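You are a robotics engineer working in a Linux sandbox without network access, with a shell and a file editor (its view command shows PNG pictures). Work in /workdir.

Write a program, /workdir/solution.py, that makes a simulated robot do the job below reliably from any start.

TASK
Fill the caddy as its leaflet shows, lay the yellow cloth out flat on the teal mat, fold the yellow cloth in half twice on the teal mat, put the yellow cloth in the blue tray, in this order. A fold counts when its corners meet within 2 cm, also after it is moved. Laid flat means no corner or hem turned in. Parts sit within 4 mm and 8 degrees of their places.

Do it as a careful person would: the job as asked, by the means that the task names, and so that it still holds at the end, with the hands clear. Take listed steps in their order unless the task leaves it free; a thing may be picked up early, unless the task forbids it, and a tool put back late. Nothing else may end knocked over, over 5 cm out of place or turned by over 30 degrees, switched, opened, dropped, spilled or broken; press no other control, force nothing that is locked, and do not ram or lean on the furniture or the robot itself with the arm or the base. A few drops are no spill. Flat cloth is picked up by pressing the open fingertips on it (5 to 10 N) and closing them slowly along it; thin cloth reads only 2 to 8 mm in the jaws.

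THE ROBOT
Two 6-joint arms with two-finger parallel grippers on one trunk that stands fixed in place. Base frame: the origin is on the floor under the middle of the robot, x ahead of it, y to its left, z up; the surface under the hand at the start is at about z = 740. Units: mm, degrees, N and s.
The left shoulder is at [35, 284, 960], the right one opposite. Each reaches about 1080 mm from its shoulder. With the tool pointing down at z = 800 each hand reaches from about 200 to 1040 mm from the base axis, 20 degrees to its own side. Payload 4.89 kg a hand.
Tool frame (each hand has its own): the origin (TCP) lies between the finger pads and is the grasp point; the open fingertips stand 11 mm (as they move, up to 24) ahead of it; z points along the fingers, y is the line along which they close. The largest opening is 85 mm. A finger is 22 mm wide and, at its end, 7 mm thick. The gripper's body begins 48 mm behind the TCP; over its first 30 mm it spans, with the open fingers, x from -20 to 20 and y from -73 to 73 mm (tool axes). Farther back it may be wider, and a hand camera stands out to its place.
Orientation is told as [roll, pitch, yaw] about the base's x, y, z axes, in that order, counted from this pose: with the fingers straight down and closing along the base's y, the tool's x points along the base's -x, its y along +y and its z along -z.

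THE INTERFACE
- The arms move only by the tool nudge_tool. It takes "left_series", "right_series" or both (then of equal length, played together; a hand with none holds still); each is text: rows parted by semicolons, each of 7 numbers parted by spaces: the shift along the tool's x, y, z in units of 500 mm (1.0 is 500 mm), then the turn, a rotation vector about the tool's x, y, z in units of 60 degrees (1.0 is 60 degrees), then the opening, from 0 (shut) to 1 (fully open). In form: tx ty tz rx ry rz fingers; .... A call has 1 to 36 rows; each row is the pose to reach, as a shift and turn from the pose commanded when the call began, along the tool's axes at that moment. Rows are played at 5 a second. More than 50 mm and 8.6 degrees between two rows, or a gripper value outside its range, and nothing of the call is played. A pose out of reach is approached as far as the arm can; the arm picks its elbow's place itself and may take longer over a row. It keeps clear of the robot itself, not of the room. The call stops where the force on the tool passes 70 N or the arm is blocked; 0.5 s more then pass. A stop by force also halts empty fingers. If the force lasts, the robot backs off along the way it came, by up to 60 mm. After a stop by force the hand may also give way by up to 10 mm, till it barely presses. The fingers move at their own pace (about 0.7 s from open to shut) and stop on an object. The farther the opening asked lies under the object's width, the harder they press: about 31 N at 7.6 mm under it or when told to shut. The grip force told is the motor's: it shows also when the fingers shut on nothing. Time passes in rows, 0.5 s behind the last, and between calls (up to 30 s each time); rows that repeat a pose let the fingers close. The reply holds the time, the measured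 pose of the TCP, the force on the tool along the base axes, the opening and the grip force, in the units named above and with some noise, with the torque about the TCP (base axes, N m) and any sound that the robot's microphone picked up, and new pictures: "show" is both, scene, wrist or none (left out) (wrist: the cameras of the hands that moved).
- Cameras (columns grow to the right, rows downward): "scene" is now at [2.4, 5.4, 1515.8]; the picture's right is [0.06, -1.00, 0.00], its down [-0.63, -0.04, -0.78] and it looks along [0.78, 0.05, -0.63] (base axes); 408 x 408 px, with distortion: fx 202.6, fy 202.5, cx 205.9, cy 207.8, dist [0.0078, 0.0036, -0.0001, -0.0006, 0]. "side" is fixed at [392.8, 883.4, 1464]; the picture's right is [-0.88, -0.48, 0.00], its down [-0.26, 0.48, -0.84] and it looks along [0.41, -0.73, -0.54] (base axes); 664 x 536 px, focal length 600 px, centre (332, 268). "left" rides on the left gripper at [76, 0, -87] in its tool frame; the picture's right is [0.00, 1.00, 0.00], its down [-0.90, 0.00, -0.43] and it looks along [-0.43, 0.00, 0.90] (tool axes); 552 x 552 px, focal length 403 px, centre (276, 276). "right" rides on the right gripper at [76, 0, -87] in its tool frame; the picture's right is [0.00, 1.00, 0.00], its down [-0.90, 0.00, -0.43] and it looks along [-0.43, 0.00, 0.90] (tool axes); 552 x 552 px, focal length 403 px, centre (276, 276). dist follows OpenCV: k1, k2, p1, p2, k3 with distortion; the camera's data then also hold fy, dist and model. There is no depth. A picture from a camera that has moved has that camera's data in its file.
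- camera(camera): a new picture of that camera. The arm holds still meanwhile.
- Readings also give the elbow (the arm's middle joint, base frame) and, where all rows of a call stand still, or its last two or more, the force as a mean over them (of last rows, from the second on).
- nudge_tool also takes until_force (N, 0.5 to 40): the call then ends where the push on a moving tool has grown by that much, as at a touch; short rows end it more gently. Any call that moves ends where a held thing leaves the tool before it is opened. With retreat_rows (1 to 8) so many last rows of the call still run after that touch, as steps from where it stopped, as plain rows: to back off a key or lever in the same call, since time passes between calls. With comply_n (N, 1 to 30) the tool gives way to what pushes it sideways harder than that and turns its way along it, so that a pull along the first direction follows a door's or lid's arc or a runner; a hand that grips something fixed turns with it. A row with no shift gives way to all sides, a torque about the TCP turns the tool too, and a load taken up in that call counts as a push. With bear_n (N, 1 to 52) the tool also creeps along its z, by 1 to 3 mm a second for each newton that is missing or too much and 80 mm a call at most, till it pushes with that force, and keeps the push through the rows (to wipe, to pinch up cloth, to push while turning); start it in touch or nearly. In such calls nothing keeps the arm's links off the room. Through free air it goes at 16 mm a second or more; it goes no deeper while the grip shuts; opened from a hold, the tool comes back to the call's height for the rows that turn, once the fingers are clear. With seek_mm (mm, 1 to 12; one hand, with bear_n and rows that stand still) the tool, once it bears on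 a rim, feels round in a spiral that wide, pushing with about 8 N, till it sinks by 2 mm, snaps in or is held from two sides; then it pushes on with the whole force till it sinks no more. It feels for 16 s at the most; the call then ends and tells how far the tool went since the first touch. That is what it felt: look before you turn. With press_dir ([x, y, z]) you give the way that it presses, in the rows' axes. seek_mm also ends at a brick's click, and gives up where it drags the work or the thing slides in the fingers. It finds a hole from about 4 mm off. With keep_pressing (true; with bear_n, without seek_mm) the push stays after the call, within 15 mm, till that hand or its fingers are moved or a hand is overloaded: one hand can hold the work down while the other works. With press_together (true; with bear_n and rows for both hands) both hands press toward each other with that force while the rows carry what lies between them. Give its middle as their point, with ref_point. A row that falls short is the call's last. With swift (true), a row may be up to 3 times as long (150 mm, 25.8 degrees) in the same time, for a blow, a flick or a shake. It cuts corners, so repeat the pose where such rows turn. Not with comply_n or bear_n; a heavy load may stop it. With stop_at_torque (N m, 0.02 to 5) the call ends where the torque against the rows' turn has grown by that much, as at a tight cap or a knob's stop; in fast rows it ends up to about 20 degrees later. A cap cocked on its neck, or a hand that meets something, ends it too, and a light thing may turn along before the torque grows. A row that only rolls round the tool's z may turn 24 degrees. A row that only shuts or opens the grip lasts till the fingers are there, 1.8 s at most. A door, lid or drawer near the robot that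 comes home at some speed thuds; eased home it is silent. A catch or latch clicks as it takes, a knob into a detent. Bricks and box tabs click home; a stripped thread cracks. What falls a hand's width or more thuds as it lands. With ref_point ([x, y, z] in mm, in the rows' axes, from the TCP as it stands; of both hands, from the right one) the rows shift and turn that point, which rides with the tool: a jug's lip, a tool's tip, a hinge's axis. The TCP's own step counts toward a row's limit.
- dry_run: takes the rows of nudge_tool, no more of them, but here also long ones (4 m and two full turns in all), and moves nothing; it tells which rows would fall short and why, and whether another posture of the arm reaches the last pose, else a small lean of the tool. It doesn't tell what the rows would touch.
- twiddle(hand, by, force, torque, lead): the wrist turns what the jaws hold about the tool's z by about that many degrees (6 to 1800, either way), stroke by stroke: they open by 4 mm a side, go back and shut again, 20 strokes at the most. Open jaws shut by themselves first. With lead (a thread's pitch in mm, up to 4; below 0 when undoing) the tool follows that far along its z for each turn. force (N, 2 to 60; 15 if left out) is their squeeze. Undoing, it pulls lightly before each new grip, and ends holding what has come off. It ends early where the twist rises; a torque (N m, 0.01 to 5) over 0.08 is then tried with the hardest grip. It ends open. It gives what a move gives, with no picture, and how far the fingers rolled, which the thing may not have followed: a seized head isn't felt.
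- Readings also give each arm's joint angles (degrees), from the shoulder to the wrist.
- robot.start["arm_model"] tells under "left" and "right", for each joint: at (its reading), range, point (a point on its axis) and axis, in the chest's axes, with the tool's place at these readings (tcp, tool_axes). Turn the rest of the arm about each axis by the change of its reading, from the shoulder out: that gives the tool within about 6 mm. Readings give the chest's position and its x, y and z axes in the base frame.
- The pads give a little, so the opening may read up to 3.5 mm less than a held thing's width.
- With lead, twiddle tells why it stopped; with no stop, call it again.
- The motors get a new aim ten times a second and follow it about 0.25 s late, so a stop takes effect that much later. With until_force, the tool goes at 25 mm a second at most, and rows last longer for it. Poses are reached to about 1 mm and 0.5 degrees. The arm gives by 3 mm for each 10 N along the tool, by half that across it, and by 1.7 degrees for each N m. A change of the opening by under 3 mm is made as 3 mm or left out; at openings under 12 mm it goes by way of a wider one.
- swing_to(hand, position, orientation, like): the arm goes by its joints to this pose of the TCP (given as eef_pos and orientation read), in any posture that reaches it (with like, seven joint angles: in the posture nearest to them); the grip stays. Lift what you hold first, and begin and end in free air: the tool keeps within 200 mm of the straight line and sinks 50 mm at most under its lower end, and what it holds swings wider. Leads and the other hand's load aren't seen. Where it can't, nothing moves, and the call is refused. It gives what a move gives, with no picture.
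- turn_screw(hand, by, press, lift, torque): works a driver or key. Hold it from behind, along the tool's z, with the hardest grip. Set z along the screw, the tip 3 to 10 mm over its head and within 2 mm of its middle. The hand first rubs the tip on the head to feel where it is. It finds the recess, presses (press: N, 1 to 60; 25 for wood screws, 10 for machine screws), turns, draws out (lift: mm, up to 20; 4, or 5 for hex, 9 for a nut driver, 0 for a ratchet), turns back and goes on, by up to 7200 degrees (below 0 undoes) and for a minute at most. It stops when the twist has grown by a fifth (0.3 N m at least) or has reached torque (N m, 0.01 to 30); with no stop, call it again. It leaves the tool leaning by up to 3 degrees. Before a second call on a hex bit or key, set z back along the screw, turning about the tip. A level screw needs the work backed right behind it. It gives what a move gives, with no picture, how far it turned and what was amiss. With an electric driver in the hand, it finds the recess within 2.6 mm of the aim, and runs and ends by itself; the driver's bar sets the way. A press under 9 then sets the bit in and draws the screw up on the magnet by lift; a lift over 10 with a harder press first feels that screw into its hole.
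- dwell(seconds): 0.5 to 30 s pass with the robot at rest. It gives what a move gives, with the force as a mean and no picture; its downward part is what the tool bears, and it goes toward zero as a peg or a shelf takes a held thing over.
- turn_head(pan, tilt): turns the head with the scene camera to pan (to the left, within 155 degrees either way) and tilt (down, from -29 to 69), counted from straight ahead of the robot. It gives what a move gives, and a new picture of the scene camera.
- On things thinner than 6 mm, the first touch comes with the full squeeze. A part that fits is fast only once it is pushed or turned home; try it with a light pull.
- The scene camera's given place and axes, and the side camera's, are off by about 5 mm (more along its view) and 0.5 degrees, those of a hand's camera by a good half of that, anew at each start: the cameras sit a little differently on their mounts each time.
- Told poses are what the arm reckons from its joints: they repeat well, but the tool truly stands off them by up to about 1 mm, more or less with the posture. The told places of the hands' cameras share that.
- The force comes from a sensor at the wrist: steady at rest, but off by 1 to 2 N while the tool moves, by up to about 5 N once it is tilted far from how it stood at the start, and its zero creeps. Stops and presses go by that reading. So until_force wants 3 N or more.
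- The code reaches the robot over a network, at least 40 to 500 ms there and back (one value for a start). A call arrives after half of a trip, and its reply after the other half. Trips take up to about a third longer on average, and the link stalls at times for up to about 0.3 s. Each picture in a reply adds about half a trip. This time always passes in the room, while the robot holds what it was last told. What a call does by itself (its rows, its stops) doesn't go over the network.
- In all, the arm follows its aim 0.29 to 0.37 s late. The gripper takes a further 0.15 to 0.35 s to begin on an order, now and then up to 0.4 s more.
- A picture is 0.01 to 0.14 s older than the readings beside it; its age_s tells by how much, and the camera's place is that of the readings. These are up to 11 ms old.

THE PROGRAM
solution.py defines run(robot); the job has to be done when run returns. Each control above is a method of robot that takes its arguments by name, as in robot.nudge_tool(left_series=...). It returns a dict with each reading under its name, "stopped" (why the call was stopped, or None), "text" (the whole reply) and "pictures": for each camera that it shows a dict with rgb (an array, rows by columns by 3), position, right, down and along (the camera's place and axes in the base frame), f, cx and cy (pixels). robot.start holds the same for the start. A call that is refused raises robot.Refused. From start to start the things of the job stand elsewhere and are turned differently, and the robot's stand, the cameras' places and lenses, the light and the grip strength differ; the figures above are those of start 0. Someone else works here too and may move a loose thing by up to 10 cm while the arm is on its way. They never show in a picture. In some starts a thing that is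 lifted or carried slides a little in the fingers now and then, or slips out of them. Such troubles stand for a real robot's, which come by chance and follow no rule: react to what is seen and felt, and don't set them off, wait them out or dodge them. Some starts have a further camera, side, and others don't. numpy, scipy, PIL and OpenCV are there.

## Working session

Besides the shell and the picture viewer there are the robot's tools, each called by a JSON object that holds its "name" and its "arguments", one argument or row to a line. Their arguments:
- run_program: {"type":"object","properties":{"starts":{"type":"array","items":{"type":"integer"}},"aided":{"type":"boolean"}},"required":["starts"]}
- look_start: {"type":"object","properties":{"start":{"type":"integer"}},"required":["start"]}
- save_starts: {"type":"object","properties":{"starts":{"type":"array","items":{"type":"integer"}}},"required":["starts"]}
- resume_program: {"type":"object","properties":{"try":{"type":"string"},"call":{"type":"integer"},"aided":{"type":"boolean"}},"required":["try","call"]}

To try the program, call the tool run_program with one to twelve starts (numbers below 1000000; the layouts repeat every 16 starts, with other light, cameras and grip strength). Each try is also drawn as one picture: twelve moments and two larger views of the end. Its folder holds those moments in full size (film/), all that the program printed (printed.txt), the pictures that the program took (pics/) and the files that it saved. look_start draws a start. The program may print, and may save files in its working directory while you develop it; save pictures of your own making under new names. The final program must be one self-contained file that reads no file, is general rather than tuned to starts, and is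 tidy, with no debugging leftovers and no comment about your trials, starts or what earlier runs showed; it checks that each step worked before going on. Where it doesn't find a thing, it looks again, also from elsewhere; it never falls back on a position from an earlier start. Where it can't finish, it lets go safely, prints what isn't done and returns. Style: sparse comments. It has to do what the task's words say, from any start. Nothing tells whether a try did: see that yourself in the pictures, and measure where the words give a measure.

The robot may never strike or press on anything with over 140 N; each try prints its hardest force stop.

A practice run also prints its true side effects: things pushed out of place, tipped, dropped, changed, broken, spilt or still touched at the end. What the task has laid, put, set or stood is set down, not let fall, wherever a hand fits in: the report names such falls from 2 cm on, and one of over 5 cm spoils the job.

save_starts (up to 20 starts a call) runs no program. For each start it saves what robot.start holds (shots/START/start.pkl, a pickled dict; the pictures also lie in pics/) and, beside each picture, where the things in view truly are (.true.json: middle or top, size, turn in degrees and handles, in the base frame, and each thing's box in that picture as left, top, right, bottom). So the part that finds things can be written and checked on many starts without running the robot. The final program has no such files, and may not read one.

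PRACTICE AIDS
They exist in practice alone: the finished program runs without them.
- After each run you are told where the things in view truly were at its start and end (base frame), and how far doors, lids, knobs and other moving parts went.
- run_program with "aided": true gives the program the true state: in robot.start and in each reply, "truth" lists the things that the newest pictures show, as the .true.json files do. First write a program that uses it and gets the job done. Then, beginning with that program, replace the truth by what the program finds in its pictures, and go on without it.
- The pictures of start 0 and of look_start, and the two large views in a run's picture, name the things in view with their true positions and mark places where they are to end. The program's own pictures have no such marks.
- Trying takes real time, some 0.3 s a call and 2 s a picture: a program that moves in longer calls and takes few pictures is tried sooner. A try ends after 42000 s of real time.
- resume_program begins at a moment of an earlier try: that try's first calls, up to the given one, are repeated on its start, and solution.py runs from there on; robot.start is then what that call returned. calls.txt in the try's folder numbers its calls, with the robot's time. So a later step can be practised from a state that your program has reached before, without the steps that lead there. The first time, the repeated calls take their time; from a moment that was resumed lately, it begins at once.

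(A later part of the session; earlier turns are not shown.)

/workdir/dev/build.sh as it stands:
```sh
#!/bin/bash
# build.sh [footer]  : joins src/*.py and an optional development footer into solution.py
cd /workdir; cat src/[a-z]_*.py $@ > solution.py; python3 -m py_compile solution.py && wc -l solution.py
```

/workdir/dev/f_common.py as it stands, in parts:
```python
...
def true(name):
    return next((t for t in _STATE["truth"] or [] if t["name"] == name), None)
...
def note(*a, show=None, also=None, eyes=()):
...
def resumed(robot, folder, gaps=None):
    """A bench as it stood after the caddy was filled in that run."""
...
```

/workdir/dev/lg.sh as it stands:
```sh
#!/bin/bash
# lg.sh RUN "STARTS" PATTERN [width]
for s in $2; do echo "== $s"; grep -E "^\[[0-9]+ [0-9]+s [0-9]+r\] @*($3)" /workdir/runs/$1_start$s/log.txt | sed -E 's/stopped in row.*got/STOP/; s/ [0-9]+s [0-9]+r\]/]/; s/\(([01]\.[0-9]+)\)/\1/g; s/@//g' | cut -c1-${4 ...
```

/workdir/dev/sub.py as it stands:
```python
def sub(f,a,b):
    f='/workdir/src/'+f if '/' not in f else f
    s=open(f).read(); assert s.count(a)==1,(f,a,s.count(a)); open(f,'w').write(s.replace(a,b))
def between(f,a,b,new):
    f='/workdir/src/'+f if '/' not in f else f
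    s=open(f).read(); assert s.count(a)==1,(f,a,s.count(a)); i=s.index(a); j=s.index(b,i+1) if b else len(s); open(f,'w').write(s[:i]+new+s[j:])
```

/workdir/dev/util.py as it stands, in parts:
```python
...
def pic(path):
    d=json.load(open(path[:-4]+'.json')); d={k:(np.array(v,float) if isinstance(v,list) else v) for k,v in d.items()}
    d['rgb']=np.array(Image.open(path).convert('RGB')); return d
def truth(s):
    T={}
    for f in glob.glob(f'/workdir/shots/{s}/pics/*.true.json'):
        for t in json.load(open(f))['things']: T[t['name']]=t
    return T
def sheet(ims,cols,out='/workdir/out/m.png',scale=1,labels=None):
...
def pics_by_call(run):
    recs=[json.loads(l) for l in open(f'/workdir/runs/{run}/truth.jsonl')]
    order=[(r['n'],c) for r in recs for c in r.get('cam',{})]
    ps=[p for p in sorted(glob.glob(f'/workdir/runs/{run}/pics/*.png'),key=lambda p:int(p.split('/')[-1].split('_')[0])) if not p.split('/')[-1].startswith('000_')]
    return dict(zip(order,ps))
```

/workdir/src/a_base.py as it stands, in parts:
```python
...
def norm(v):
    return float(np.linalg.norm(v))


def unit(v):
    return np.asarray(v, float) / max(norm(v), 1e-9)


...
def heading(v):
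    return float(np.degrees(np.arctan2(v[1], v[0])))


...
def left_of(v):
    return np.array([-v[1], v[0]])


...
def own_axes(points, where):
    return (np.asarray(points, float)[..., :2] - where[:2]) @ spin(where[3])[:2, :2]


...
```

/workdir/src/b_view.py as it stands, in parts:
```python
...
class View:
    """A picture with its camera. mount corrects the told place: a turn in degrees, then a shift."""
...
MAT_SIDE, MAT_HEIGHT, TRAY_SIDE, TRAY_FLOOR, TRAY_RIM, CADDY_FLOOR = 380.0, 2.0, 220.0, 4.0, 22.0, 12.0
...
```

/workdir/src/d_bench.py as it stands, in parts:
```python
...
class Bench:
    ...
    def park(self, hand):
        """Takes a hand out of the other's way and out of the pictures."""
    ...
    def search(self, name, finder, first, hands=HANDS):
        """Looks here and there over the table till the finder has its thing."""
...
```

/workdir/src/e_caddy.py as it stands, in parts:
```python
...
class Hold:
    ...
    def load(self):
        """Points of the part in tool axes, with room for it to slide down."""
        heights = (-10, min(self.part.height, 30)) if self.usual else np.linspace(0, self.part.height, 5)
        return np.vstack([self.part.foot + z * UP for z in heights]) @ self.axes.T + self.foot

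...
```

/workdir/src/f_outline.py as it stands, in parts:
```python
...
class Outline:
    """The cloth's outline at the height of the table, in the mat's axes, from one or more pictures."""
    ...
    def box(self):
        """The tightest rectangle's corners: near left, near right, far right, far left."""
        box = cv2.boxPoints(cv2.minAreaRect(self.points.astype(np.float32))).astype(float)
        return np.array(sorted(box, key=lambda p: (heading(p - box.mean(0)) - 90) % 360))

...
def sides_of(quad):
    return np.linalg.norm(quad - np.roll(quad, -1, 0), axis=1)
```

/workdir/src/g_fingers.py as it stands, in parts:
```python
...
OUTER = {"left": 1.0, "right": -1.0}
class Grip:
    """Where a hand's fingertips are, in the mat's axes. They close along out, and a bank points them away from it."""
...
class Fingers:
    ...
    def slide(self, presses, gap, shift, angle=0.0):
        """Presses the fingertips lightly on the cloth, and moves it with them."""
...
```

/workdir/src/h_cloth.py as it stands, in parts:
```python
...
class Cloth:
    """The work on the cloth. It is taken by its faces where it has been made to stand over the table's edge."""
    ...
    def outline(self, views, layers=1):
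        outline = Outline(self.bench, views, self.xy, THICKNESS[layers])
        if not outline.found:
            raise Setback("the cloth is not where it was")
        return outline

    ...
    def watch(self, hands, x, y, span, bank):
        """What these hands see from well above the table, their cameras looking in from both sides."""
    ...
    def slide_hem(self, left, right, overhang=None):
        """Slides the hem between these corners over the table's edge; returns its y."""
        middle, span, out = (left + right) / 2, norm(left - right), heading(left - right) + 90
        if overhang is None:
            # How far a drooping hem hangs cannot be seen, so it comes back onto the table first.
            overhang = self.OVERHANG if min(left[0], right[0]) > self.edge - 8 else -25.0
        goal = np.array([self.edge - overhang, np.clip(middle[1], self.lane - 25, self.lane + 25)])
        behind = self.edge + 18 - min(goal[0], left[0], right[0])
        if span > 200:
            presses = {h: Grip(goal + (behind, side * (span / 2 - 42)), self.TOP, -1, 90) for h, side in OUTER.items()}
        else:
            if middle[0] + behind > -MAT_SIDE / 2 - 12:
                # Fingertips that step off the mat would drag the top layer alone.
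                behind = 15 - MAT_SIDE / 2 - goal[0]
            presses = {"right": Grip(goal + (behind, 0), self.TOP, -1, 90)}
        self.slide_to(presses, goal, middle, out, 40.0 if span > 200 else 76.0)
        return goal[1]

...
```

```bash
cd /workdir/dev && F='s/ [0-9]+s [0-9]+r\]/]/; s/@//g; s/stopped in row/row/; s/; the commanded.*//'; sed -n '49,75p' ../runs/073_start90/log.txt | sed -E "$F" | cut -c1-130; python3 - <<'E'
import json,glob,collections
for r in map(json.loads,open('/workdir/runs/073_start97/truth.jsonl')):
    if r['stopped'] and 'changed by as much' not in r['stopped']: print(r['n'],r['stopped'],r.get('left_eef_pos'),r.get('right_eef_pos'),r['say'])
print('cloth slips')
for d in sorted(glob.glob('/workdir/runs/0[3-7]*')):
    try: L=open(d+'/log.txt').read().split('\n')
    except: continue
    for i,l in enumerate(L):
        if 'SETBACK' in l and ('left the tool' in l or 'slipped' in l): print(d[-11:],l[:90],'<<',L[i-1][:110])
E
python3 - <<'E'
from util import *
D=pics_by_call('073_start90'); ks=[k for k in D if k[0] in (38,41,54,56,58,60,161,163,166)][:8]+[k for k in D if 170<k[0]<190][:4]
sheet([D[k] for k in ks],4,scale=.62,labels=[k[0] for k in ks])
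E
```

```text
[173] carried 45.9 13.8 | 
[173] hold 0.21 [3.1 -0 7.2 0 0.1 -0 ] | 
[173] caddy [0 0.1 0 -0 ] [0.5 0.4] | 
[173] CADDY MOVED | 
[177] carried 45.9 13.3 | 
[177] hold 0.22 [2.6 0.1 4.4 0.1 4 -0.6] | 
[177] caddy [0.2 0.2 0 -0.1] [0.5 0.4] | 
[179] down [-0.6 -0.4 3.7] [0.2 -0.2 -0.4] | 
[182] confirm False [0 -3.6 0 183 ] | 
[186] astray (0.81, [865 , 391.9, 758 , 82.8, 2.6, 5.1]) | 
[186] found purple mould True [867.7 399.5 758 264.4 2.6 5.1] | 
[186] bring purple mould left True (46.0, 5.0, 11.5, 17.0, 0.0, 0, 0.0, 19) 444 443 [867.7 399.5 758 264.4 2.6 5.1] | 
[191] gripped 45.9 13.9 None | 
[192] lifted 45.9 14.4 None | 
[194] carried 45.9 14.3 | 
[194] hold 0.19 [-0.3 0.1 -8 0 -0.1 -0.3] | 
[194] caddy [0.1 0.1 0 -0 ] [0.8 0.5] | 
[196] down [-0.3 0.3 6.2] [0.4 0 0.2] | 
[198] carried 45.9 14.3 | 
[198] hold 0.19 [2.1 0.1 -6 0 -1.1 -0.2] | 
[198] caddy [0.1 -0.2 0 -0 ] [0.8 0.4] | 
[200] down [-0.3 0.4 5.5] [0.3 -0.3 0 ] | 
[202] carried 45.9 13.8 | 
[202] hold 0.17 [1.9 0.1 -6 0 -5.7 0.4] | 
[202] caddy [-0.1 -0.2 0 -0 ] [0.8 0.4] | 
[204] down [-0.1 0.3 5.6] [0.5 -0.6 1.7] | 
[206] carried 45.9 14.1 | 
279 stopped in row 7 (left hand): the force on the tool passed its limit at 78 N (the readings are from after the stop); the commanded pose is now the measured one [620.6, 191.5, 764.4] [620.7, -20.3, 764.2] ['stops so far: 1, the hardest at 78 N', 'stopped in row 7 (left hand): the force on the tool passed its limit at 78 N (the readings are from after the stop); the commanded pose is now the measured one']
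cloth slips
039_start10 [195 486s 945r] @@SETBACK the cloth has slipped from the fingers | T -285,-11,120 -297,153 << [194 486s 940r] @@swept (0, 320, 0) [(1.8, [-296, 137, 327]), (1.0, [-295, -165, 328])] | T -287,-11,121 -297,
039_start10 [517 1238s 3628r] @@SETBACK the cloth has slipped from the fingers | T -373,23,138 -296,-8 << [516 1238s 3625r] @@swept (0, 410, 0) [(1.0, [-295, -15, 413])] | T -366,37,138 -296,-8,420 -363,31,156 -256,-
/039_start7 [207 429s 783r] @@SETBACK the cloth has slipped from the fingers | T -181,-64,4 58,106,4 - << [207 429s 782r] swept ((45.32), (47.08), -15) [(0.9, [-40, -235, 53])] | 
/041_start1 [540 1053s 2917r] @@SETBACK the cloth has slipped from the fingers | T -247,-149,56 -28,-1 << [540 1053s 2916r] swept (-8, 45, 55) [(0.0, [-236, 88, 49]), (1.6, [-236, -111, 48])] | 
041_start12 [372 852s 2057r] @@SETBACK stopped in row 8 (right hand): the held thing left the tool; th << [370 849s 2050r] @@pinched [41 16] 128.35 31 0.7 | T -59,18,3 54,-16,49 -90,51,4 -214,-43,1 o=0.49 d=127,165,1
042_start26 [461 948s 2498r] @@SETBACK the cloth has slipped from the fingers | T -245,-117,233 -285,4 << [460 948s 2497r] @@swept (0, 320, 0) [(1.6, [-295, 89, 328]), (0.3, [-294, -118, 329])] | T -245,-116,233 -286
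042_start30 [490 1178s 3266r] @@SETBACK the cloth has slipped from the fingers | T -253,-94,-1 -138,-2 << [490 1178s 3264r] swept (-8, 45, 55) [(0.0, [-235, -97, 47])] | 
042_start30 [764 1850s 4983r] @@SETBACK the cloth has slipped from the fingers | T 22,-197,6 27,97,3 - << [764 1850s 4981r] swept (-8, 45, 55) [(1.7, [-236, 63, 48]), (0.0, [-236, -148, 47])] | 
042_start30 [798 1924s 5085r] @@SETBACK the cloth has slipped from the fingers | T 3,-195,6 5,100,3 -2 << [798 1924s 5083r] swept (-8, 45, 55) [(0.0, [-236, 67, 47]), (1.7, [-235, -144, 48])] | 
042_start30 [832 1998s 5174r] @@SETBACK the cloth has slipped from the fingers | T -18,-193,6 -17,101, << [832 1998s 5173r] swept (-8, 45, 55) [(0.0, [-236, 67, 48]), (0.0, [-236, -146, 47])] | 
042_start30 [875 2092s 5298r] @@SETBACK the cloth has slipped from the fingers | T -47,-196,6 -39,100, << [875 2092s 5296r] swept (-8, 45, 55) [(1.7, [-236, 70, 48]), (0.0, [-235, -148, 47])] | 
057_start64 [158 337s 604r] @@SETBACK the cloth has slipped from the fingers |  << [158 337s 604r] swept (-8, 45, 55) [(0.0, [-236, -45, 47])] | 
073_start92 [138 308s 356r] @@SETBACK stopped in row 27 (right hand): the held thing left the tool; th << [137 302s 337r] swept (70, 410, 0) [(8.0, [124, -233, 412])] | 
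```

View /workdir/out/m.png

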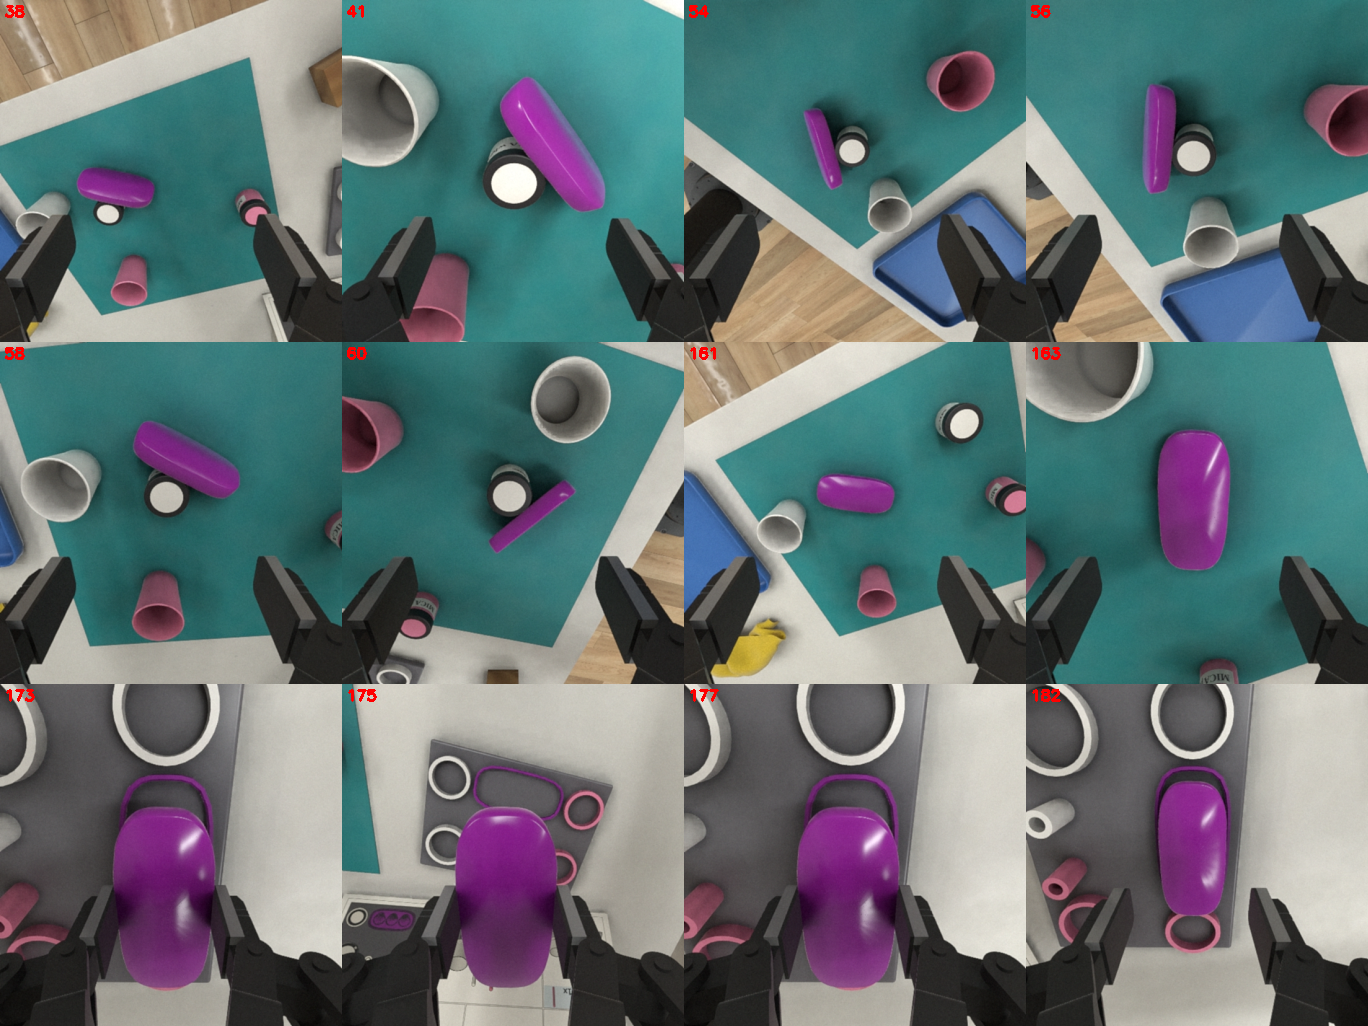

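```bash
cd /workdir/dev && F='s/ [0-9]+s [0-9]+r\]/]/; s/@//g; s/stopped in row/row/; s/; the commanded.*//'; sed -n '/FOLD1/,$p' ../runs/073_start94/log.txt | grep -E 'see|lower|swept|clamped|hem|tray|TRAY' | tail -14 | sed -E "$F" | cut -c1-140; echo; awk -F'[][ ]' '$2>=268 && $2<=290' ../runs/073_start97/log.txt | sed -E "$F" | cut -c1-160; python3 - <<'E'
from util import *
for r in map(json.loads,open('/workdir/runs/073_start97/truth.jsonl')):
    if 275<=r['n']<=280: print(r['n'],r['opts'],r.get('left_eef_pos'),r.get('right_eef_pos'),r.get('left_wrist_force'),r.get('right_wrist_force'))
ims=[];lab=[]
for run in ('073_start94','068_start81'):
    D=pics_by_call(run); ks=list(D)[-7:]; ks=[ks[1],ks[3],ks[4],ks[5]]
    ims+=[D[k] for k in ks]; lab+=[k[0] for k in ks]
ims=[np.array(Image.open(i).convert('RGB'))[(40 if j%4!=2 else 180):(40 if j%4!=2 else 180)+370,90:460] for j,i in enumerate(ims)]
sheet(ims,4,scale=1,labels=lab)
E
```

```text
[327] lower right ([8.9, -5.9], [-167.1, -110 ], (1.0)) | ?
[328] swept (-30, 48, 42) [(2.0, [-128, 19, 56]), (2.0, [-123, -90, 56])] | 
[329] swept (0, 12.0, 50) [(2.0, [-158, 17, 20]), (2.0, [-154, -91, 20])] | 
[334] see 0.25 True [151.4 151.1] [147 145 152 149] [(92, 2, (1.0)), (85, 4, (0.9)), (91, 3, (1.0)), (94, 1, (1.0))] | ?
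[345] hem [-70.3 -74 ] 0.0 [[-171, 37], [-166, -111]] | ?
[353] hem [28.9 30 ] 0.0 [[-269, 42], [-270, -118]] | ?
[360] clamped [2.7, 3.6] | 
[361] swept (-8, 45, 55) [(2.7, [-236, 22, 49]), (3.2, [-236, -99, 46])] | 
[362] swept (-90, 198.5, 10) [(2.7, [-153, 22, 207]), (3.2, [-153, -98, 207])] | 
[363] swept (-40, 228.5, 10) [(2.7, [-110, -275, 236]), (3.2, [-109, -395, 237])] | 
[364] tray [0.2 -0.7 0 0 0 0 ] (1.0, 0.66) | ?
[365] swept (-208, 143.5, 35) [(2.7, [59, -276, 151]), (2.7, [59, -395, 151])] | 
[366] swept (0, 12, 40) [(2.7, [-149, -275, 19]), (2.7, [-149, -395, 19])] | 
[373] TRAY [155.4 149.6] | ?

[270] clamped [0.0, 1.6] | 
[275] hem [18.1 22.6] 0.0 [[-261, 134], [-260, -164]] | ?
[278] pressed [(3.0, [-1.1, -0.1, 6.5]), (3.0, [-0.9, -0.2, 7.1])] | 
[279] slid [45.4 0.6] 0.87 row 7 (left hand): the force on the tool passed its limit at 78 N (the readings are from after the stop)
[283] hem [18.3 21 ] 0.0 [[-263, 134], [-259, -165]] | ?
[285] under [[-243.5, 91.6], [-243.5, -122.7]] | 
[286] scooped | 
[290] clamped [1.6, 1.6] | 
275 {'camera': 'right'} None None None None
276 {} [600.9, 191.4, 789.9] [598.2, -21.0, 791.2] [-0.5, -0.3, 0.5] [0.4, 0.1, 0.4]
277 {} [601.1, 191.3, 770.3] [598.2, -22.0, 770.5] [0.4, 0.8, 0.8] [0.5, 0.2, 0.5]
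278 {'bear_n': 6.5} [601.1, 191.1, 763.6] [598.5, -21.8, 763.4] [-1.6, -0.4, 7.0] [-0.5, -0.1, 7.5]
279 {'bear_n': 6.5} [620.6, 191.5, 764.4] [620.7, -20.3, 764.2] [-5.0, 0.2, 7.2] [-6.3, 0.0, 4.0]
280 {} [621.1, 191.8, 831.8] [622.8, -20.8, 832.3] [-0.6, -0.1, -0.3] [0.5, 0.2, -0.5]
```

View /workdir/out/m.png

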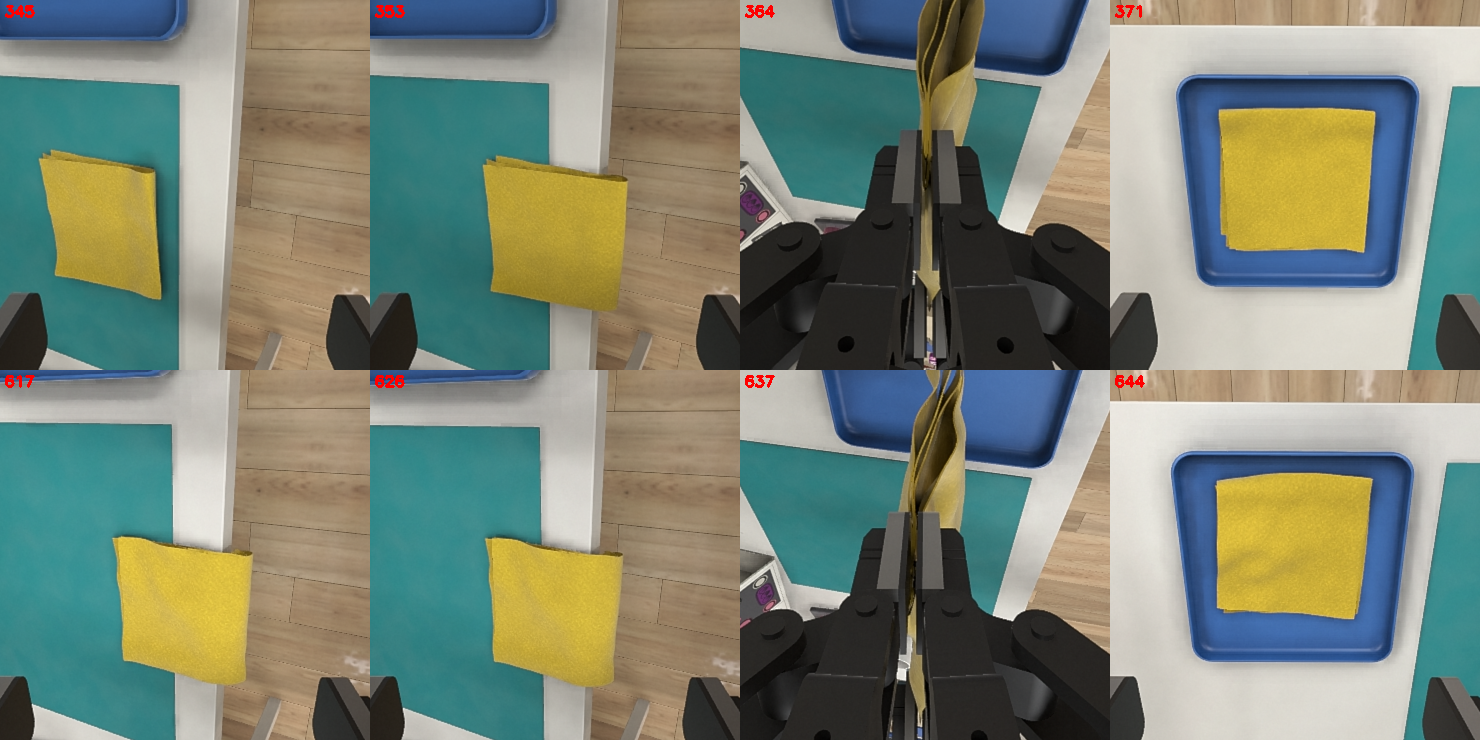

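```bash
cd /workdir/dev && python3 - <<'E'
from util import *
for r in map(json.loads,open('/workdir/runs/073_start92/truth.jsonl')):
    if 135<=r['n']<=139: print(r['n'],r.get('right_eef_pos'),r.get('right_orientation'),r.get('right_finger_gap'),r.get('right_gripper_force'),r.get('right_wrist_force'),r['say'][:3])
import re
g=[]
for d in sorted(glob.glob('/workdir/runs/0[4-7]*')):
    try: g+=[float(re.search(r'([\d.]+) \|',l)[1]) for l in open(d+'/log.txt') if '@@pinched' in l]
    except: pass
print(len(g),np.histogram(g,[0,.6,2,3,4,5,6,7,8,10,15,40])[0])
for d in sorted(glob.glob('/workdir/runs/0[4-7]*')):
    if d.split('/')[-1][:3] in ('065','066','067'): continue
    try: L=[l for l in open(d+'/log.txt')]
    except: continue
    if any('DROPPED' in l for l in L): continue
    nb=0
    for l in L:
        if '] bring' in l: cur=l.split()[4:6]; nb+=1
        if '] lifted' in l: t0=int(l.split()[1][:-1])
        if '] stopped' in l: row=re.search(r'row (\d+)',l)
        if '] LOST' in l: print(d.split('/')[-1],cur,nb,int(l.split()[1][:-1])-t0,'s',row and row[1])
E
sed -n 135,140p ../runs/073_start92/calls.txt; cat ../src/c_rig.py | sed -n 1,131p
```

```text
135 [998.2, -10.8, 768.0] [-0.2, -31.1, 23.6] 8.0 21.6 [-1.6, -1.6, 4.1] []
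136 [997.9, -11.0, 795.3] [-0.1, -31.0, 23.5] 7.7 21.5 [-0.7, -0.5, 0.0] []
137 [931.0, -37.5, 1170.7] [35.6, -4.9, -67.8] 8.0 22.4 [-0.3, -0.4, -0.7] []
138 [535.1, 149.2, 1176.9] [0.9, -0.2, 85.9] 0.0 33.7 [-0.5, -0.8, -0.5] ['stopped in row 27 (right hand): the held thing left the tool; the commanded pose is now the measured one']
139 [871.2, 164.4, 799.0] [-22.5, -11.6, 92.2] 0.0 33.9 [-0.3, -0.7, 0.2] []
154 [ 9 17 84 25  4  1  3  4  4  3  0]
135 295.1 s nudge_tool
136 296.2 s nudge_tool
137 302.5 s nudge_tool
138 308.5 s nudge_tool
139 316.4 s nudge_tool
140 317.5 s nudge_tool

# ---------------------------------------------------------------- arms

SHORT = "the arm falls short"


class Arm:
    """Closed-form reach of one arm, from the model that the robot gives."""

    def __init__(self, start, hand):
        model = start["arm_model"][hand]
        p = np.array(model["point"], float)
        across = np.array(model["axis"][1], float)
        self.base = p[0] + start["chest position"]
        self.length = sum(norm(v - across * (v @ across)) for v in (p[3] - p[1], p[4] - p[3]))
        self.offset = float((p[5] - p[0]) @ across)
        self.wrist = abs(float((p[6] - p[5]) @ model["axis"][5]))
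        self.tool = abs(float((model["tcp"] - p[5]) @ model["axis"][6]))

    def bearing(self, position):
        w = np.asarray(position[:2]) - self.base[:2]
        return heading(w) - np.degrees(np.arcsin(np.clip(self.offset / max(norm(w), 1.0), -1, 1)))

    def solve(self, pose):
        """The arm's spare length, and the wrist's roll, at this pose."""
        axes = axes_of(pose)
        centre = pose[:3] - self.tool * axes[:, 2]
        out = at(toward(self.bearing(centre)), 0.0)
        across = np.cross(UP, out)
        link = unit(np.cross(axes[:, 2], across))
        joint = centre - self.base - self.wrist * link
        roll = np.degrees(np.arctan2(np.cross(link, axes[:, 0]) @ axes[:, 2], -link @ axes[:, 0]))
        return self.length - np.hypot(joint @ out, joint[2]), roll

    def reaches(self, *poses, spare=6.0):
        return all(left >= spare and abs(roll) <= 166 for left, roll in map(self.solve, poses))

    def drawn_in(self, pose, by):
        return shifted(pose, at(-by * unit(pose[:2] - self.base[:2]), 0))

    def within(self, pose, spare):
        """The pose, drawn toward the shoulder till the arm has this much length to spare."""
        while self.solve(pose)[0] < spare and norm(pose[:2] - self.base[:2]) > 400:
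            pose = self.drawn_in(pose, max(1.0, spare - self.solve(pose)[0]))
        return pose

    def unwound(self, pose):
        """The same pose, its yaw counted so that going straight to it stays in the wrist's range."""
        bearing = self.bearing(pose[:3] - self.tool * axes_of(pose)[:, 2])
        roll = self.solve(pose)[1]
        return np.r_[pose[:3], bearing + roll + wrap(pose[3] - bearing - roll), pose[4:]]


class Rig:
    """Moves the hands through poses given in the base frame."""

    def __init__(self, robot):
        self.robot = robot
        self.reply = robot.start
        self.arms = {hand: Arm(robot.start, hand) for hand in HANDS}
        self.gaps = {hand: min(WIDE, self.gap(hand)) for hand in HANDS}
        self.mounts = {}
        self.gains = {name: white_gains(picture) for name, picture in robot.start["pictures"].items()}

    def pose(self, hand):
        roll, pitch, yaw = self.reply[hand + "_orientation"]
        return self.arms[hand].unwound(pose_of(self.reply[hand + "_eef_pos"], yaw, -pitch, roll))

    def gap(self, hand):
        return float(self.reply[hand + "_finger_gap"])

    def force(self, hand):
        return np.array(self.reply[hand + "_wrist_force"], float)

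    def play(self, rows, **options):
        """Plays rows of (pose, gap) for one hand or both; returns why the robot stopped, if it did."""
        total, done = len(next(iter(rows.values()))), 0
        while done < total:
            origin = {hand: self.pose(hand) for hand in rows}
            count = min(36, total - done)
            while count > 1 and any(norm(r[done + count - 1][0][3:] - origin[h][3:]) > 165 for h, r in rows.items()):
                count -= 1
            series = {}
            for hand, own in rows.items():
                axes = axes_of(origin[hand])
                lines = []
                for pose, gap in own[done:done + count]:
                    shift = axes.T @ (pose[:3] - origin[hand][:3]) / 500
                    rotation = Rotation.from_matrix(axes.T @ axes_of(pose)).as_rotvec(degrees=True) / 60
                    lines.append(" ".join(f"{v:.5f}" for v in (*shift, *rotation, np.clip(gap / WIDE, 0, 1))))
                    self.gaps[hand] = gap
                series[hand + "_series"] = ";".join(lines)
            try:
                self.reply = self.robot.nudge_tool(**series, **options)
            except self.robot.Refused as refusal:
                return str(refusal)
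            done += count
            if self.reply["stopped"]:
                return self.reply["stopped"]
            if "bear_n" not in options and any(norm(self.pose(h)[:3] - r[done - 1][0][:3]) > 14 for h, r in rows.items()):
                return SHORT
        return None

    def move(self, paths, step=36.0, gaps=None, settle=1, **options):
        """Moves through the poses of each hand's path, leg by leg, the hands keeping time."""
        here = {hand: self.pose(hand) for hand in paths}
        rows = {hand: [] for hand in paths}
        gaps = {**self.gaps, **(gaps or {})}
        for leg in zip(*paths.values()):
            goal = {hand: self.arms[hand].unwound(pose) for hand, pose in zip(paths, leg)}
            n = int(max(max(norm(goal[h][:3] - here[h][:3]) / step,
                            np.abs(goal[h][3:] - here[h][3:]).sum() / 7.5) for h in paths)) + 1
            for hand in paths:
                between = [self.arms[hand].within(p, 4) for p in np.linspace(here[hand], goal[hand], n + 1)[1:-1]]
                rows[hand] += [(p, gaps[hand]) for p in between + [goal[hand]]]
            here = goal
        return self.play({hand: r + r[-1:] * settle for hand, r in rows.items()}, **options)

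    def go(self, hand, *poses, gap=None, **options):
        return self.move({hand: poses}, gaps=None if gap is None else {hand: gap}, **options)

    def grip(self, gaps, rows=3, **options):
        """Takes the fingers evenly to these openings while the hands stand still."""
        return self.play({hand: [(self.pose(hand), g) for g in np.r_[np.linspace(self.gaps[hand], gap, rows + 1)[1:], gap]]
                          for hand, gap in gaps.items()}, **options)

    def view(self, camera, picture=None):
        picture = picture or self.robot.camera(camera=camera)["pictures"][camera]
        gains = self.gains[camera] if camera in self.gains else white_gains(picture)
        return View(picture, gains, self.mounts.get(camera), self.gap(camera) if camera in HANDS else None)
Traceback (most recent call last):
  File "<stdin>", line 20, in <module>
NameError: name 'row' is not defined. Did you mean: 'pow'?
```

```bash
cd /workdir/dev && python3 - <<'E'
from sub import *
sub('h_cloth.py','''        if span > 200:
            presses = {h: Grip(goal + (behind, side * (span / 2 - 42)), self.TOP, -1, 90) for h, side in OUTER.items()}
''','''        # On the way back the fingertips lean, so as to ride up over the mat's edge.
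        lean = 14.0 * (goal[0] > middle[0] and goal[0] + behind > -MAT_SIDE / 2 - 14)
        if span > 200:
            presses = {h: Grip(goal + (behind, side * (span / 2 - 42)), self.TOP, -1, 90, lean) for h, side in OUTER.items()}
''')
sub('h_cloth.py','''Grip(goal + (behind, 0), self.TOP, -1, 90)}''','''Grip(goal + (behind, 0), self.TOP, -1, 90, lean)}''')
E
cat > f_spin.py <<'E'
def state(c, tag):
    o = c.outline(c.watch(["right"], c.xy[0] - 45, c.xy[1], 220, 10).values(), 4); c.xy = o.box().mean(0)
    k = own_axes(np.array(true("yellow cloth")["own_corners"]), c.bench.mat); r = unit(k.mean(0) - c.xy); d = k - k.mean(0)
    note("S", tag, "radial", (d @ r).round(), "ccw", (d @ left_of(r)).round(), "max", round(max(norm(p - q) for p in k for q in k)), "z", np.array(true("yellow cloth")["own_corners"])[:, 2].round() - 740, sides_of(o.box())[:2], "at", round(heading(r)))
def run(robot):
    try:
        bench = resumed(robot, "073_start94"); c = Cloth(bench); c.xy = np.array([-95., -36]); bench.park("left"); state(c, "start")
        for out, angle, gap in STEPS:
            c.fingers.slide({"right": Grip(c.xy, c.TOP, -1, out)}, gap, np.zeros(2), angle); state(c, (out, angle))
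    except Exception:
        note(_tb.format_exc()); print(_tb.format_exc()[-300:])
STEPS = [(0, 45, 76.), (45, 45, 76.), (90, 45, 76.), (135, 45, 76.), (180, -20, 76.), (160, -70, 76.), (90, -90, 76.), (-45, 180, 84.), (225, -180, 84.)]
E
cd .. && sed -n 331,334p runs/073_start94/calls.txt && dev/build.sh dev/f_common.py dev/f_spin.py
```

```text
331 782.6 s nudge_tool
332 786.6 s nudge_tool
333 786.8 s camera
334 787.0 s camera
2344 solution.py
```

{"name": "resume_program", "arguments": {
  "try": "073_start94",
  "call": 332,
  "aided": true
}}

```text
start 94: the program ran to its end; ended at 957 s after 80 calls; force stops 0; side effects: none; picture: runs/074_start94/film.png
truly, at the start (base frame, mm): pouring caddy middle [852.0, 527.0, 762.0], turned -167.0 degrees; three-well mould middle [892.0, 170.0, 750.0], turned 21.0 degrees; pink silicone cup middle [903.0, 333.0, 773.0], turned 5.0 degrees; pink mica pot middle [736.0, 61.0, 762.0], turned -141.0 degrees; pink stirring rod middle [666.0, 520.0, 800.0], turned -9.0 degrees; white silicone cup middle [732.0, 235.0, 773.0], turned -31.0 degrees; white mica pot middle [846.0, 250.0, 762.0], turned 179.0 degrees; white stirring rod middle [674.0, 576.0, 800.0], turned -9.0 degrees; yellow cloth middle [996.0, -112.0, 762.0], its own corners [[936.0, -151.0, 743.0], [1026.0, -217.0, 753.0], [964.0, -186.0, 774.0], [970.0, 19.0, 748.0]], 21% lying open; teal mat top [820.0, 200.0, 742.0], turned -90.0 degrees; pour tray top [730.0, -135.0, 744.0], turned -90.0 degrees; blue tray middle [730.0, -135.0, 751.0], turned -90.0 degrees; rod block middle [670.0, 548.0, 757.0], turned -99.0 degrees
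truly, at the end (base frame, mm): pouring caddy middle [852.0, 527.0, 762.0], turned -167.0 degrees; three-well mould middle [841.0, 572.0, 760.0], turned -167.0 degrees; pink silicone cup middle [938.0, 503.0, 783.0], turned 17.0 degrees; pink mica pot middle [925.0, 592.0, 772.0], turned -98.0 degrees; pink stirring rod middle [887.0, 484.0, 807.0], turned 24.0 degrees; white silicone cup middle [786.0, 469.0, 783.0], turned -18.0 degrees; white mica pot middle [758.0, 554.0, 772.0], turned -128.0 degrees; white stirring rod middle [840.0, 473.0, 807.0], turned 34.0 degrees; yellow cloth middle [726.0, 176.0, 745.0], its own corners [[653.0, 248.0, 743.0], [653.0, 238.0, 747.0], [652.0, 244.0, 749.0], [664.0, 253.0, 743.0]], 27% lying open; teal mat top [820.0, 200.0, 742.0], turned -90.0 degrees; pour tray top [730.0, -135.0, 744.0], turned -90.0 degrees; rod block middle [670.0, 548.0, 757.0], turned -99.0 degrees; blue tray middle [730.0, -135.0, 751.0], turned -90.0 degrees
```

```bash
cd /workdir; d=$(ls -d runs/0* | tail -1); echo $d; grep -E '\] S |Error' $d/log.txt | sed -E 's/^\[[^]]*\] //' | cut -c1-150
```

```text
runs/074_start94
S start radial [3 -3 1 -1] ccw [-0 7 5 -11] max 19 z [3 6 8 3] [156.5 152 ] at 138 | 
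S (0, 45) radial [4 -4 2 -2] ccw [-1 7 5 -12] max 19 z [3 6 8 1] [155.4 153.2] at -178 | 
S (45, 45) radial [4 -4 1 -1] ccw [-1 7 5 -11] max 19 z [3 6 8 3] [155.8 157.9] at -133 | 
S (90, 45) radial [3 -3 2 -2] ccw [-0 8 5 -12] max 20 z [3 6 8 3] [152.9 162.2] at -89 | 
S (135, 45) radial [4 -4 1 -1] ccw [-0 8 5 -12] max 20 z [3 6 8 3] [162.4 150.5] at -47 | 
S (180, -20) radial [4 -4 2 -1] ccw [-1 7 5 -11] max 19 z [3 6 8 3] [162.5 150.6] at -66 | 
S (160, -70) radial [4 -4 1 -1] ccw [-1 7 5 -11] max 19 z [3 6 8 3] [155.8 157 ] at -134 | 
S (90, -90) radial [4 -4 1 -1] ccw [-0 8 4 -11] max 19 z [4 6 8 3] [157 152.2] at 137 | 
S (-45, 180) radial [4 -4 1 -0] ccw [-0 7 5 -12] max 19 z [3 6 8 3] [162 149.9] at -46 | 
S (225, -180) radial [3 -3 1 -1] ccw [0 7 4 -11] max 19 z [3 7 9 3] [156.9 151.9] at 137 | 
```

```bash
cd /workdir/dev; ./lg.sh 073 94 'FLAT|FOLD|lower|hem|see|slid|clamped' 130 | sed -n '/FLAT/,/FOLD2/p' | sed 's/None .*//'; python3 - <<'E'
from util import *
D=pics_by_call('073_start94'); ks=[k for k in D if 296<=k[0]<=334]; print(ks)
ks=[k for k in ks if k[0]>=303][:8]
sheet([D[k] for k in ks],4,scale=.68,labels=[k[0] for k in ks])
E
```

```text
[279] FLAT | ?
[283] slid [-103.3 0.2] 0.26 
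[287] hem [22.8 25.3] 0.0 [[-264, 118], [-265, -179]] | ?
[294] clamped [1.5, 1.5] | 
[298] lower left ([-7.9, -4.6], [-175.9, 113.9], 1.0) | ?
[299] lower right ([-3.9, 10.6], [-171.9, -168 ], 1.0) | ?
[306] see 0.5 True [296.5 152.4] [293 149 297 144] [(89, 3, 1.0), (91, 1, 1.0), (86, 3, 1.0), (89, 2, 1.0)] | ?
[306] FOLD1 | ?
[311] slid [-6.3 -12.3] -90.73 
[315] hem [27.5 25.5] 0.0 [[-269, 50], [-264, -99]] | ?
[322] clamped [2.4, 2.4] | 
[326] lower left ([2.8, -8.8], [-173.2, 35.4], 0.90) | ?
[327] lower right ([8.9, -5.9], [-167.1, -110 ], 1.0) | ?
[334] see 0.25 True [151.4 151.1] [147 145 152 149] [(92, 2, 1.0), (85, 4, 0.9), (91, 3, 1.0), (94, 1, 1.0)] | ?
[334] FOLD2 | ?
[(298, 'left'), (299, 'right'), (305, 'left'), (306, 'right'), (314, 'left'), (315, 'right'), (326, 'left'), (327, 'right'), (333, 'left'), (334, 'right')]
```

View /workdir/out/m.png

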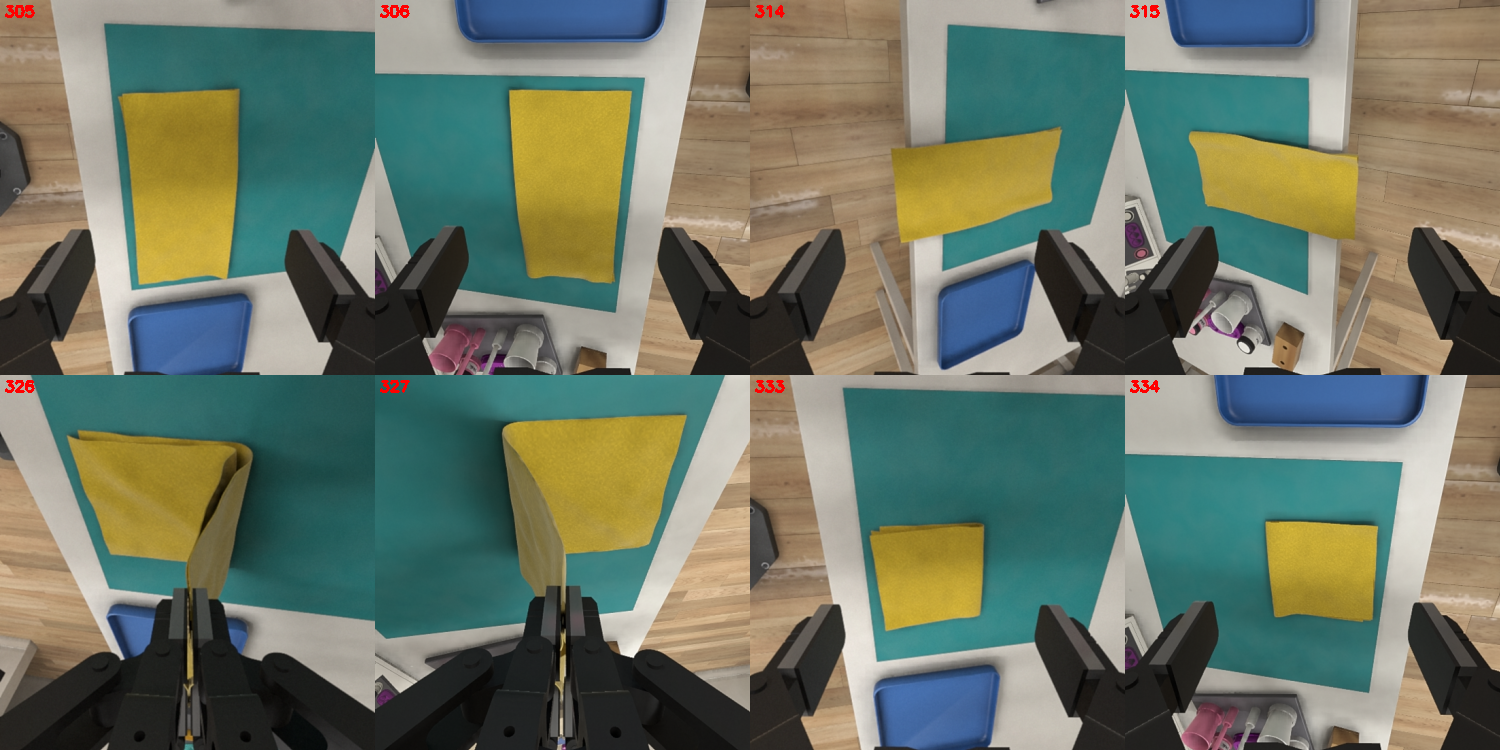

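```bash
cd /workdir/dev && cat > t_low.py <<'E'
from t_lie import *
import types
FIN={78:[[797,-215],[801,-210],[805,-204],[801,-209]],80:[[795,-259],[796,-261],[793,-259],[791,-259]],81:[[777,-315],[779,-314],[785,-310],[767,-308]],82:[[795,-256],[796,-258],[799,-260],[799,-261]],83:[[804,-261],[798,-260],[804,-259],[806,-255]],84:[[800,-406],[792,-406],[791,-408],[796,-406]],85:[[798,-315],[793,-317],[794,-315],[800,-313]],86:[[799,-211],[802,-206],[803,-210],[800,-210]],87:[[796,-313],[796,-312],[801,-310],[799,-311]],88:[[792,-365],[787,-366],[791,-363],[793,-361]],89:[[797,-310],[798,-308],[798,-308],[803,-305]],91:[[794,-462],[799,-462],[795,-460],[791,-475]],93:[[795,-308],[799,-305],[798,-308],[794,-308]],94:[[798,-213],[800,-202],[798,-209],[783,-218]],95:[[792,-214],[793,-210],[790,-216],[789,-214]],96:[[800,-411],[796,-412],[795,-413],[796,-410]],97:[[800,-313],[800,-313],[802,-312],[803,-309]],98:[[798,-413],[798,-414],[801,-412],[803,-410]],99:[[794,-264],[793,-264],[798,-263],[796,-263]],100:[[802,-265],[803,-262],[800,-261],[798,-261]],101:[[798,-311],[794,-313],[796,-312],[800,-307]]}
for d in sorted(glob.glob('/workdir/runs/068_*')+glob.glob('/workdir/runs/073_*')):
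    run=d.split('/')[-1]; k=int(run.split('start')[1])
    if k not in FIN: continue
    s=pickle.load(open(d+'/state.pkl','rb')); b=types.SimpleNamespace(**s); D=pics_by_call(run); out=[]; L=open(d+'/log.txt').read().split('\n')
    low=[i for i,l in enumerate(L) if '@lower' in l][-2:]; ys=[]
    hem=[l for l in L[:low[0]] if '@hem' in l][-1]; nums=[float(x) for x in re.findall(r'-?[\d.]+',hem.split('hem')[1])]; up=nums[-3]-nums[-1]
    for i in low:
        l=L[i]; n=int(l[1:].split()[0]); h=l.split()[4]; nums=[float(x) for x in re.findall(r'-?[\d.]+',l.split('lower')[1])]; tip=np.array(nums[2:4])
        v=View(pic(D[(n,h)]),s['gains'][h],s['mounts'][h],2); o=Outline(b,[v],np.array([-100,-30.]),3.); P=o.points; side=OUTER[h]
        m=(np.abs(P[:,0]-tip[0]-20)<15)&(np.abs(P[:,1]-tip[1])<30)
        out.append(f"{h[0]} {np.percentile(side*(P[m,1]-tip[1]),90):5.1f}"); ys.append(tip[1])
    F=np.array(FIN[k]); print(k,'open','L' if b.mat[1]>0 else 'R',*out,f'spans {ys[0]-ys[1]:.0f} {up:.0f}','final dx,dy',np.ptp(F,0))
E
python3 t_low.py
```

```text
78 open L l   0.8 r  -0.2 spans 152 150 final dx,dy [ 8 11]
80 open R l   3.0 r  -1.1 spans 149 157 final dx,dy [5 2]
81 open L l  -0.9 r   0.9 spans 142 152 final dx,dy [18  7]
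82 open R l   1.5 r  -0.8 spans 151 158 final dx,dy [4 5]
83 open L l  -0.2 r   3.7 spans 143 160 final dx,dy [8 6]
84 open L l  -0.2 r   1.0 spans 150 158 final dx,dy [9 2]
85 open L l  -0.8 r   1.8 spans 149 155 final dx,dy [7 4]
86 open L l  -0.6 r   1.9 spans 149 156 final dx,dy [4 5]
87 open L l   0.0 r   0.5 spans 150 158 final dx,dy [5 3]
88 open L l  -0.3 r   2.3 spans 150 162 final dx,dy [6 5]
89 open L l  -0.4 r   3.8 spans 148 158 final dx,dy [6 5]
100 open R l   3.5 r  -0.4 spans 148 158 final dx,dy [5 4]
101 open L l  -0.3 r   1.3 spans 151 160 final dx,dy [6 6]
91 open R l   1.9 r  -0.9 spans 150 156 final dx,dy [ 8 15]
93 open L l  -0.0 r   2.1 spans 148 159 final dx,dy [5 3]
94 open L l   5.0 r   0.5 spans 145 149 final dx,dy [17 16]
95 open L l   0.3 r   1.9 spans 147 155 final dx,dy [4 6]
96 open L l   0.0 r   2.3 spans 148 160 final dx,dy [5 3]
97 open L l  -0.7 r   1.0 spans 151 156 final dx,dy [3 4]
98 open L l  -0.8 r   1.7 spans 152 158 final dx,dy [5 4]
99 open L l   0.1 r   2.3 spans 148 157 final dx,dy [5 1]
```

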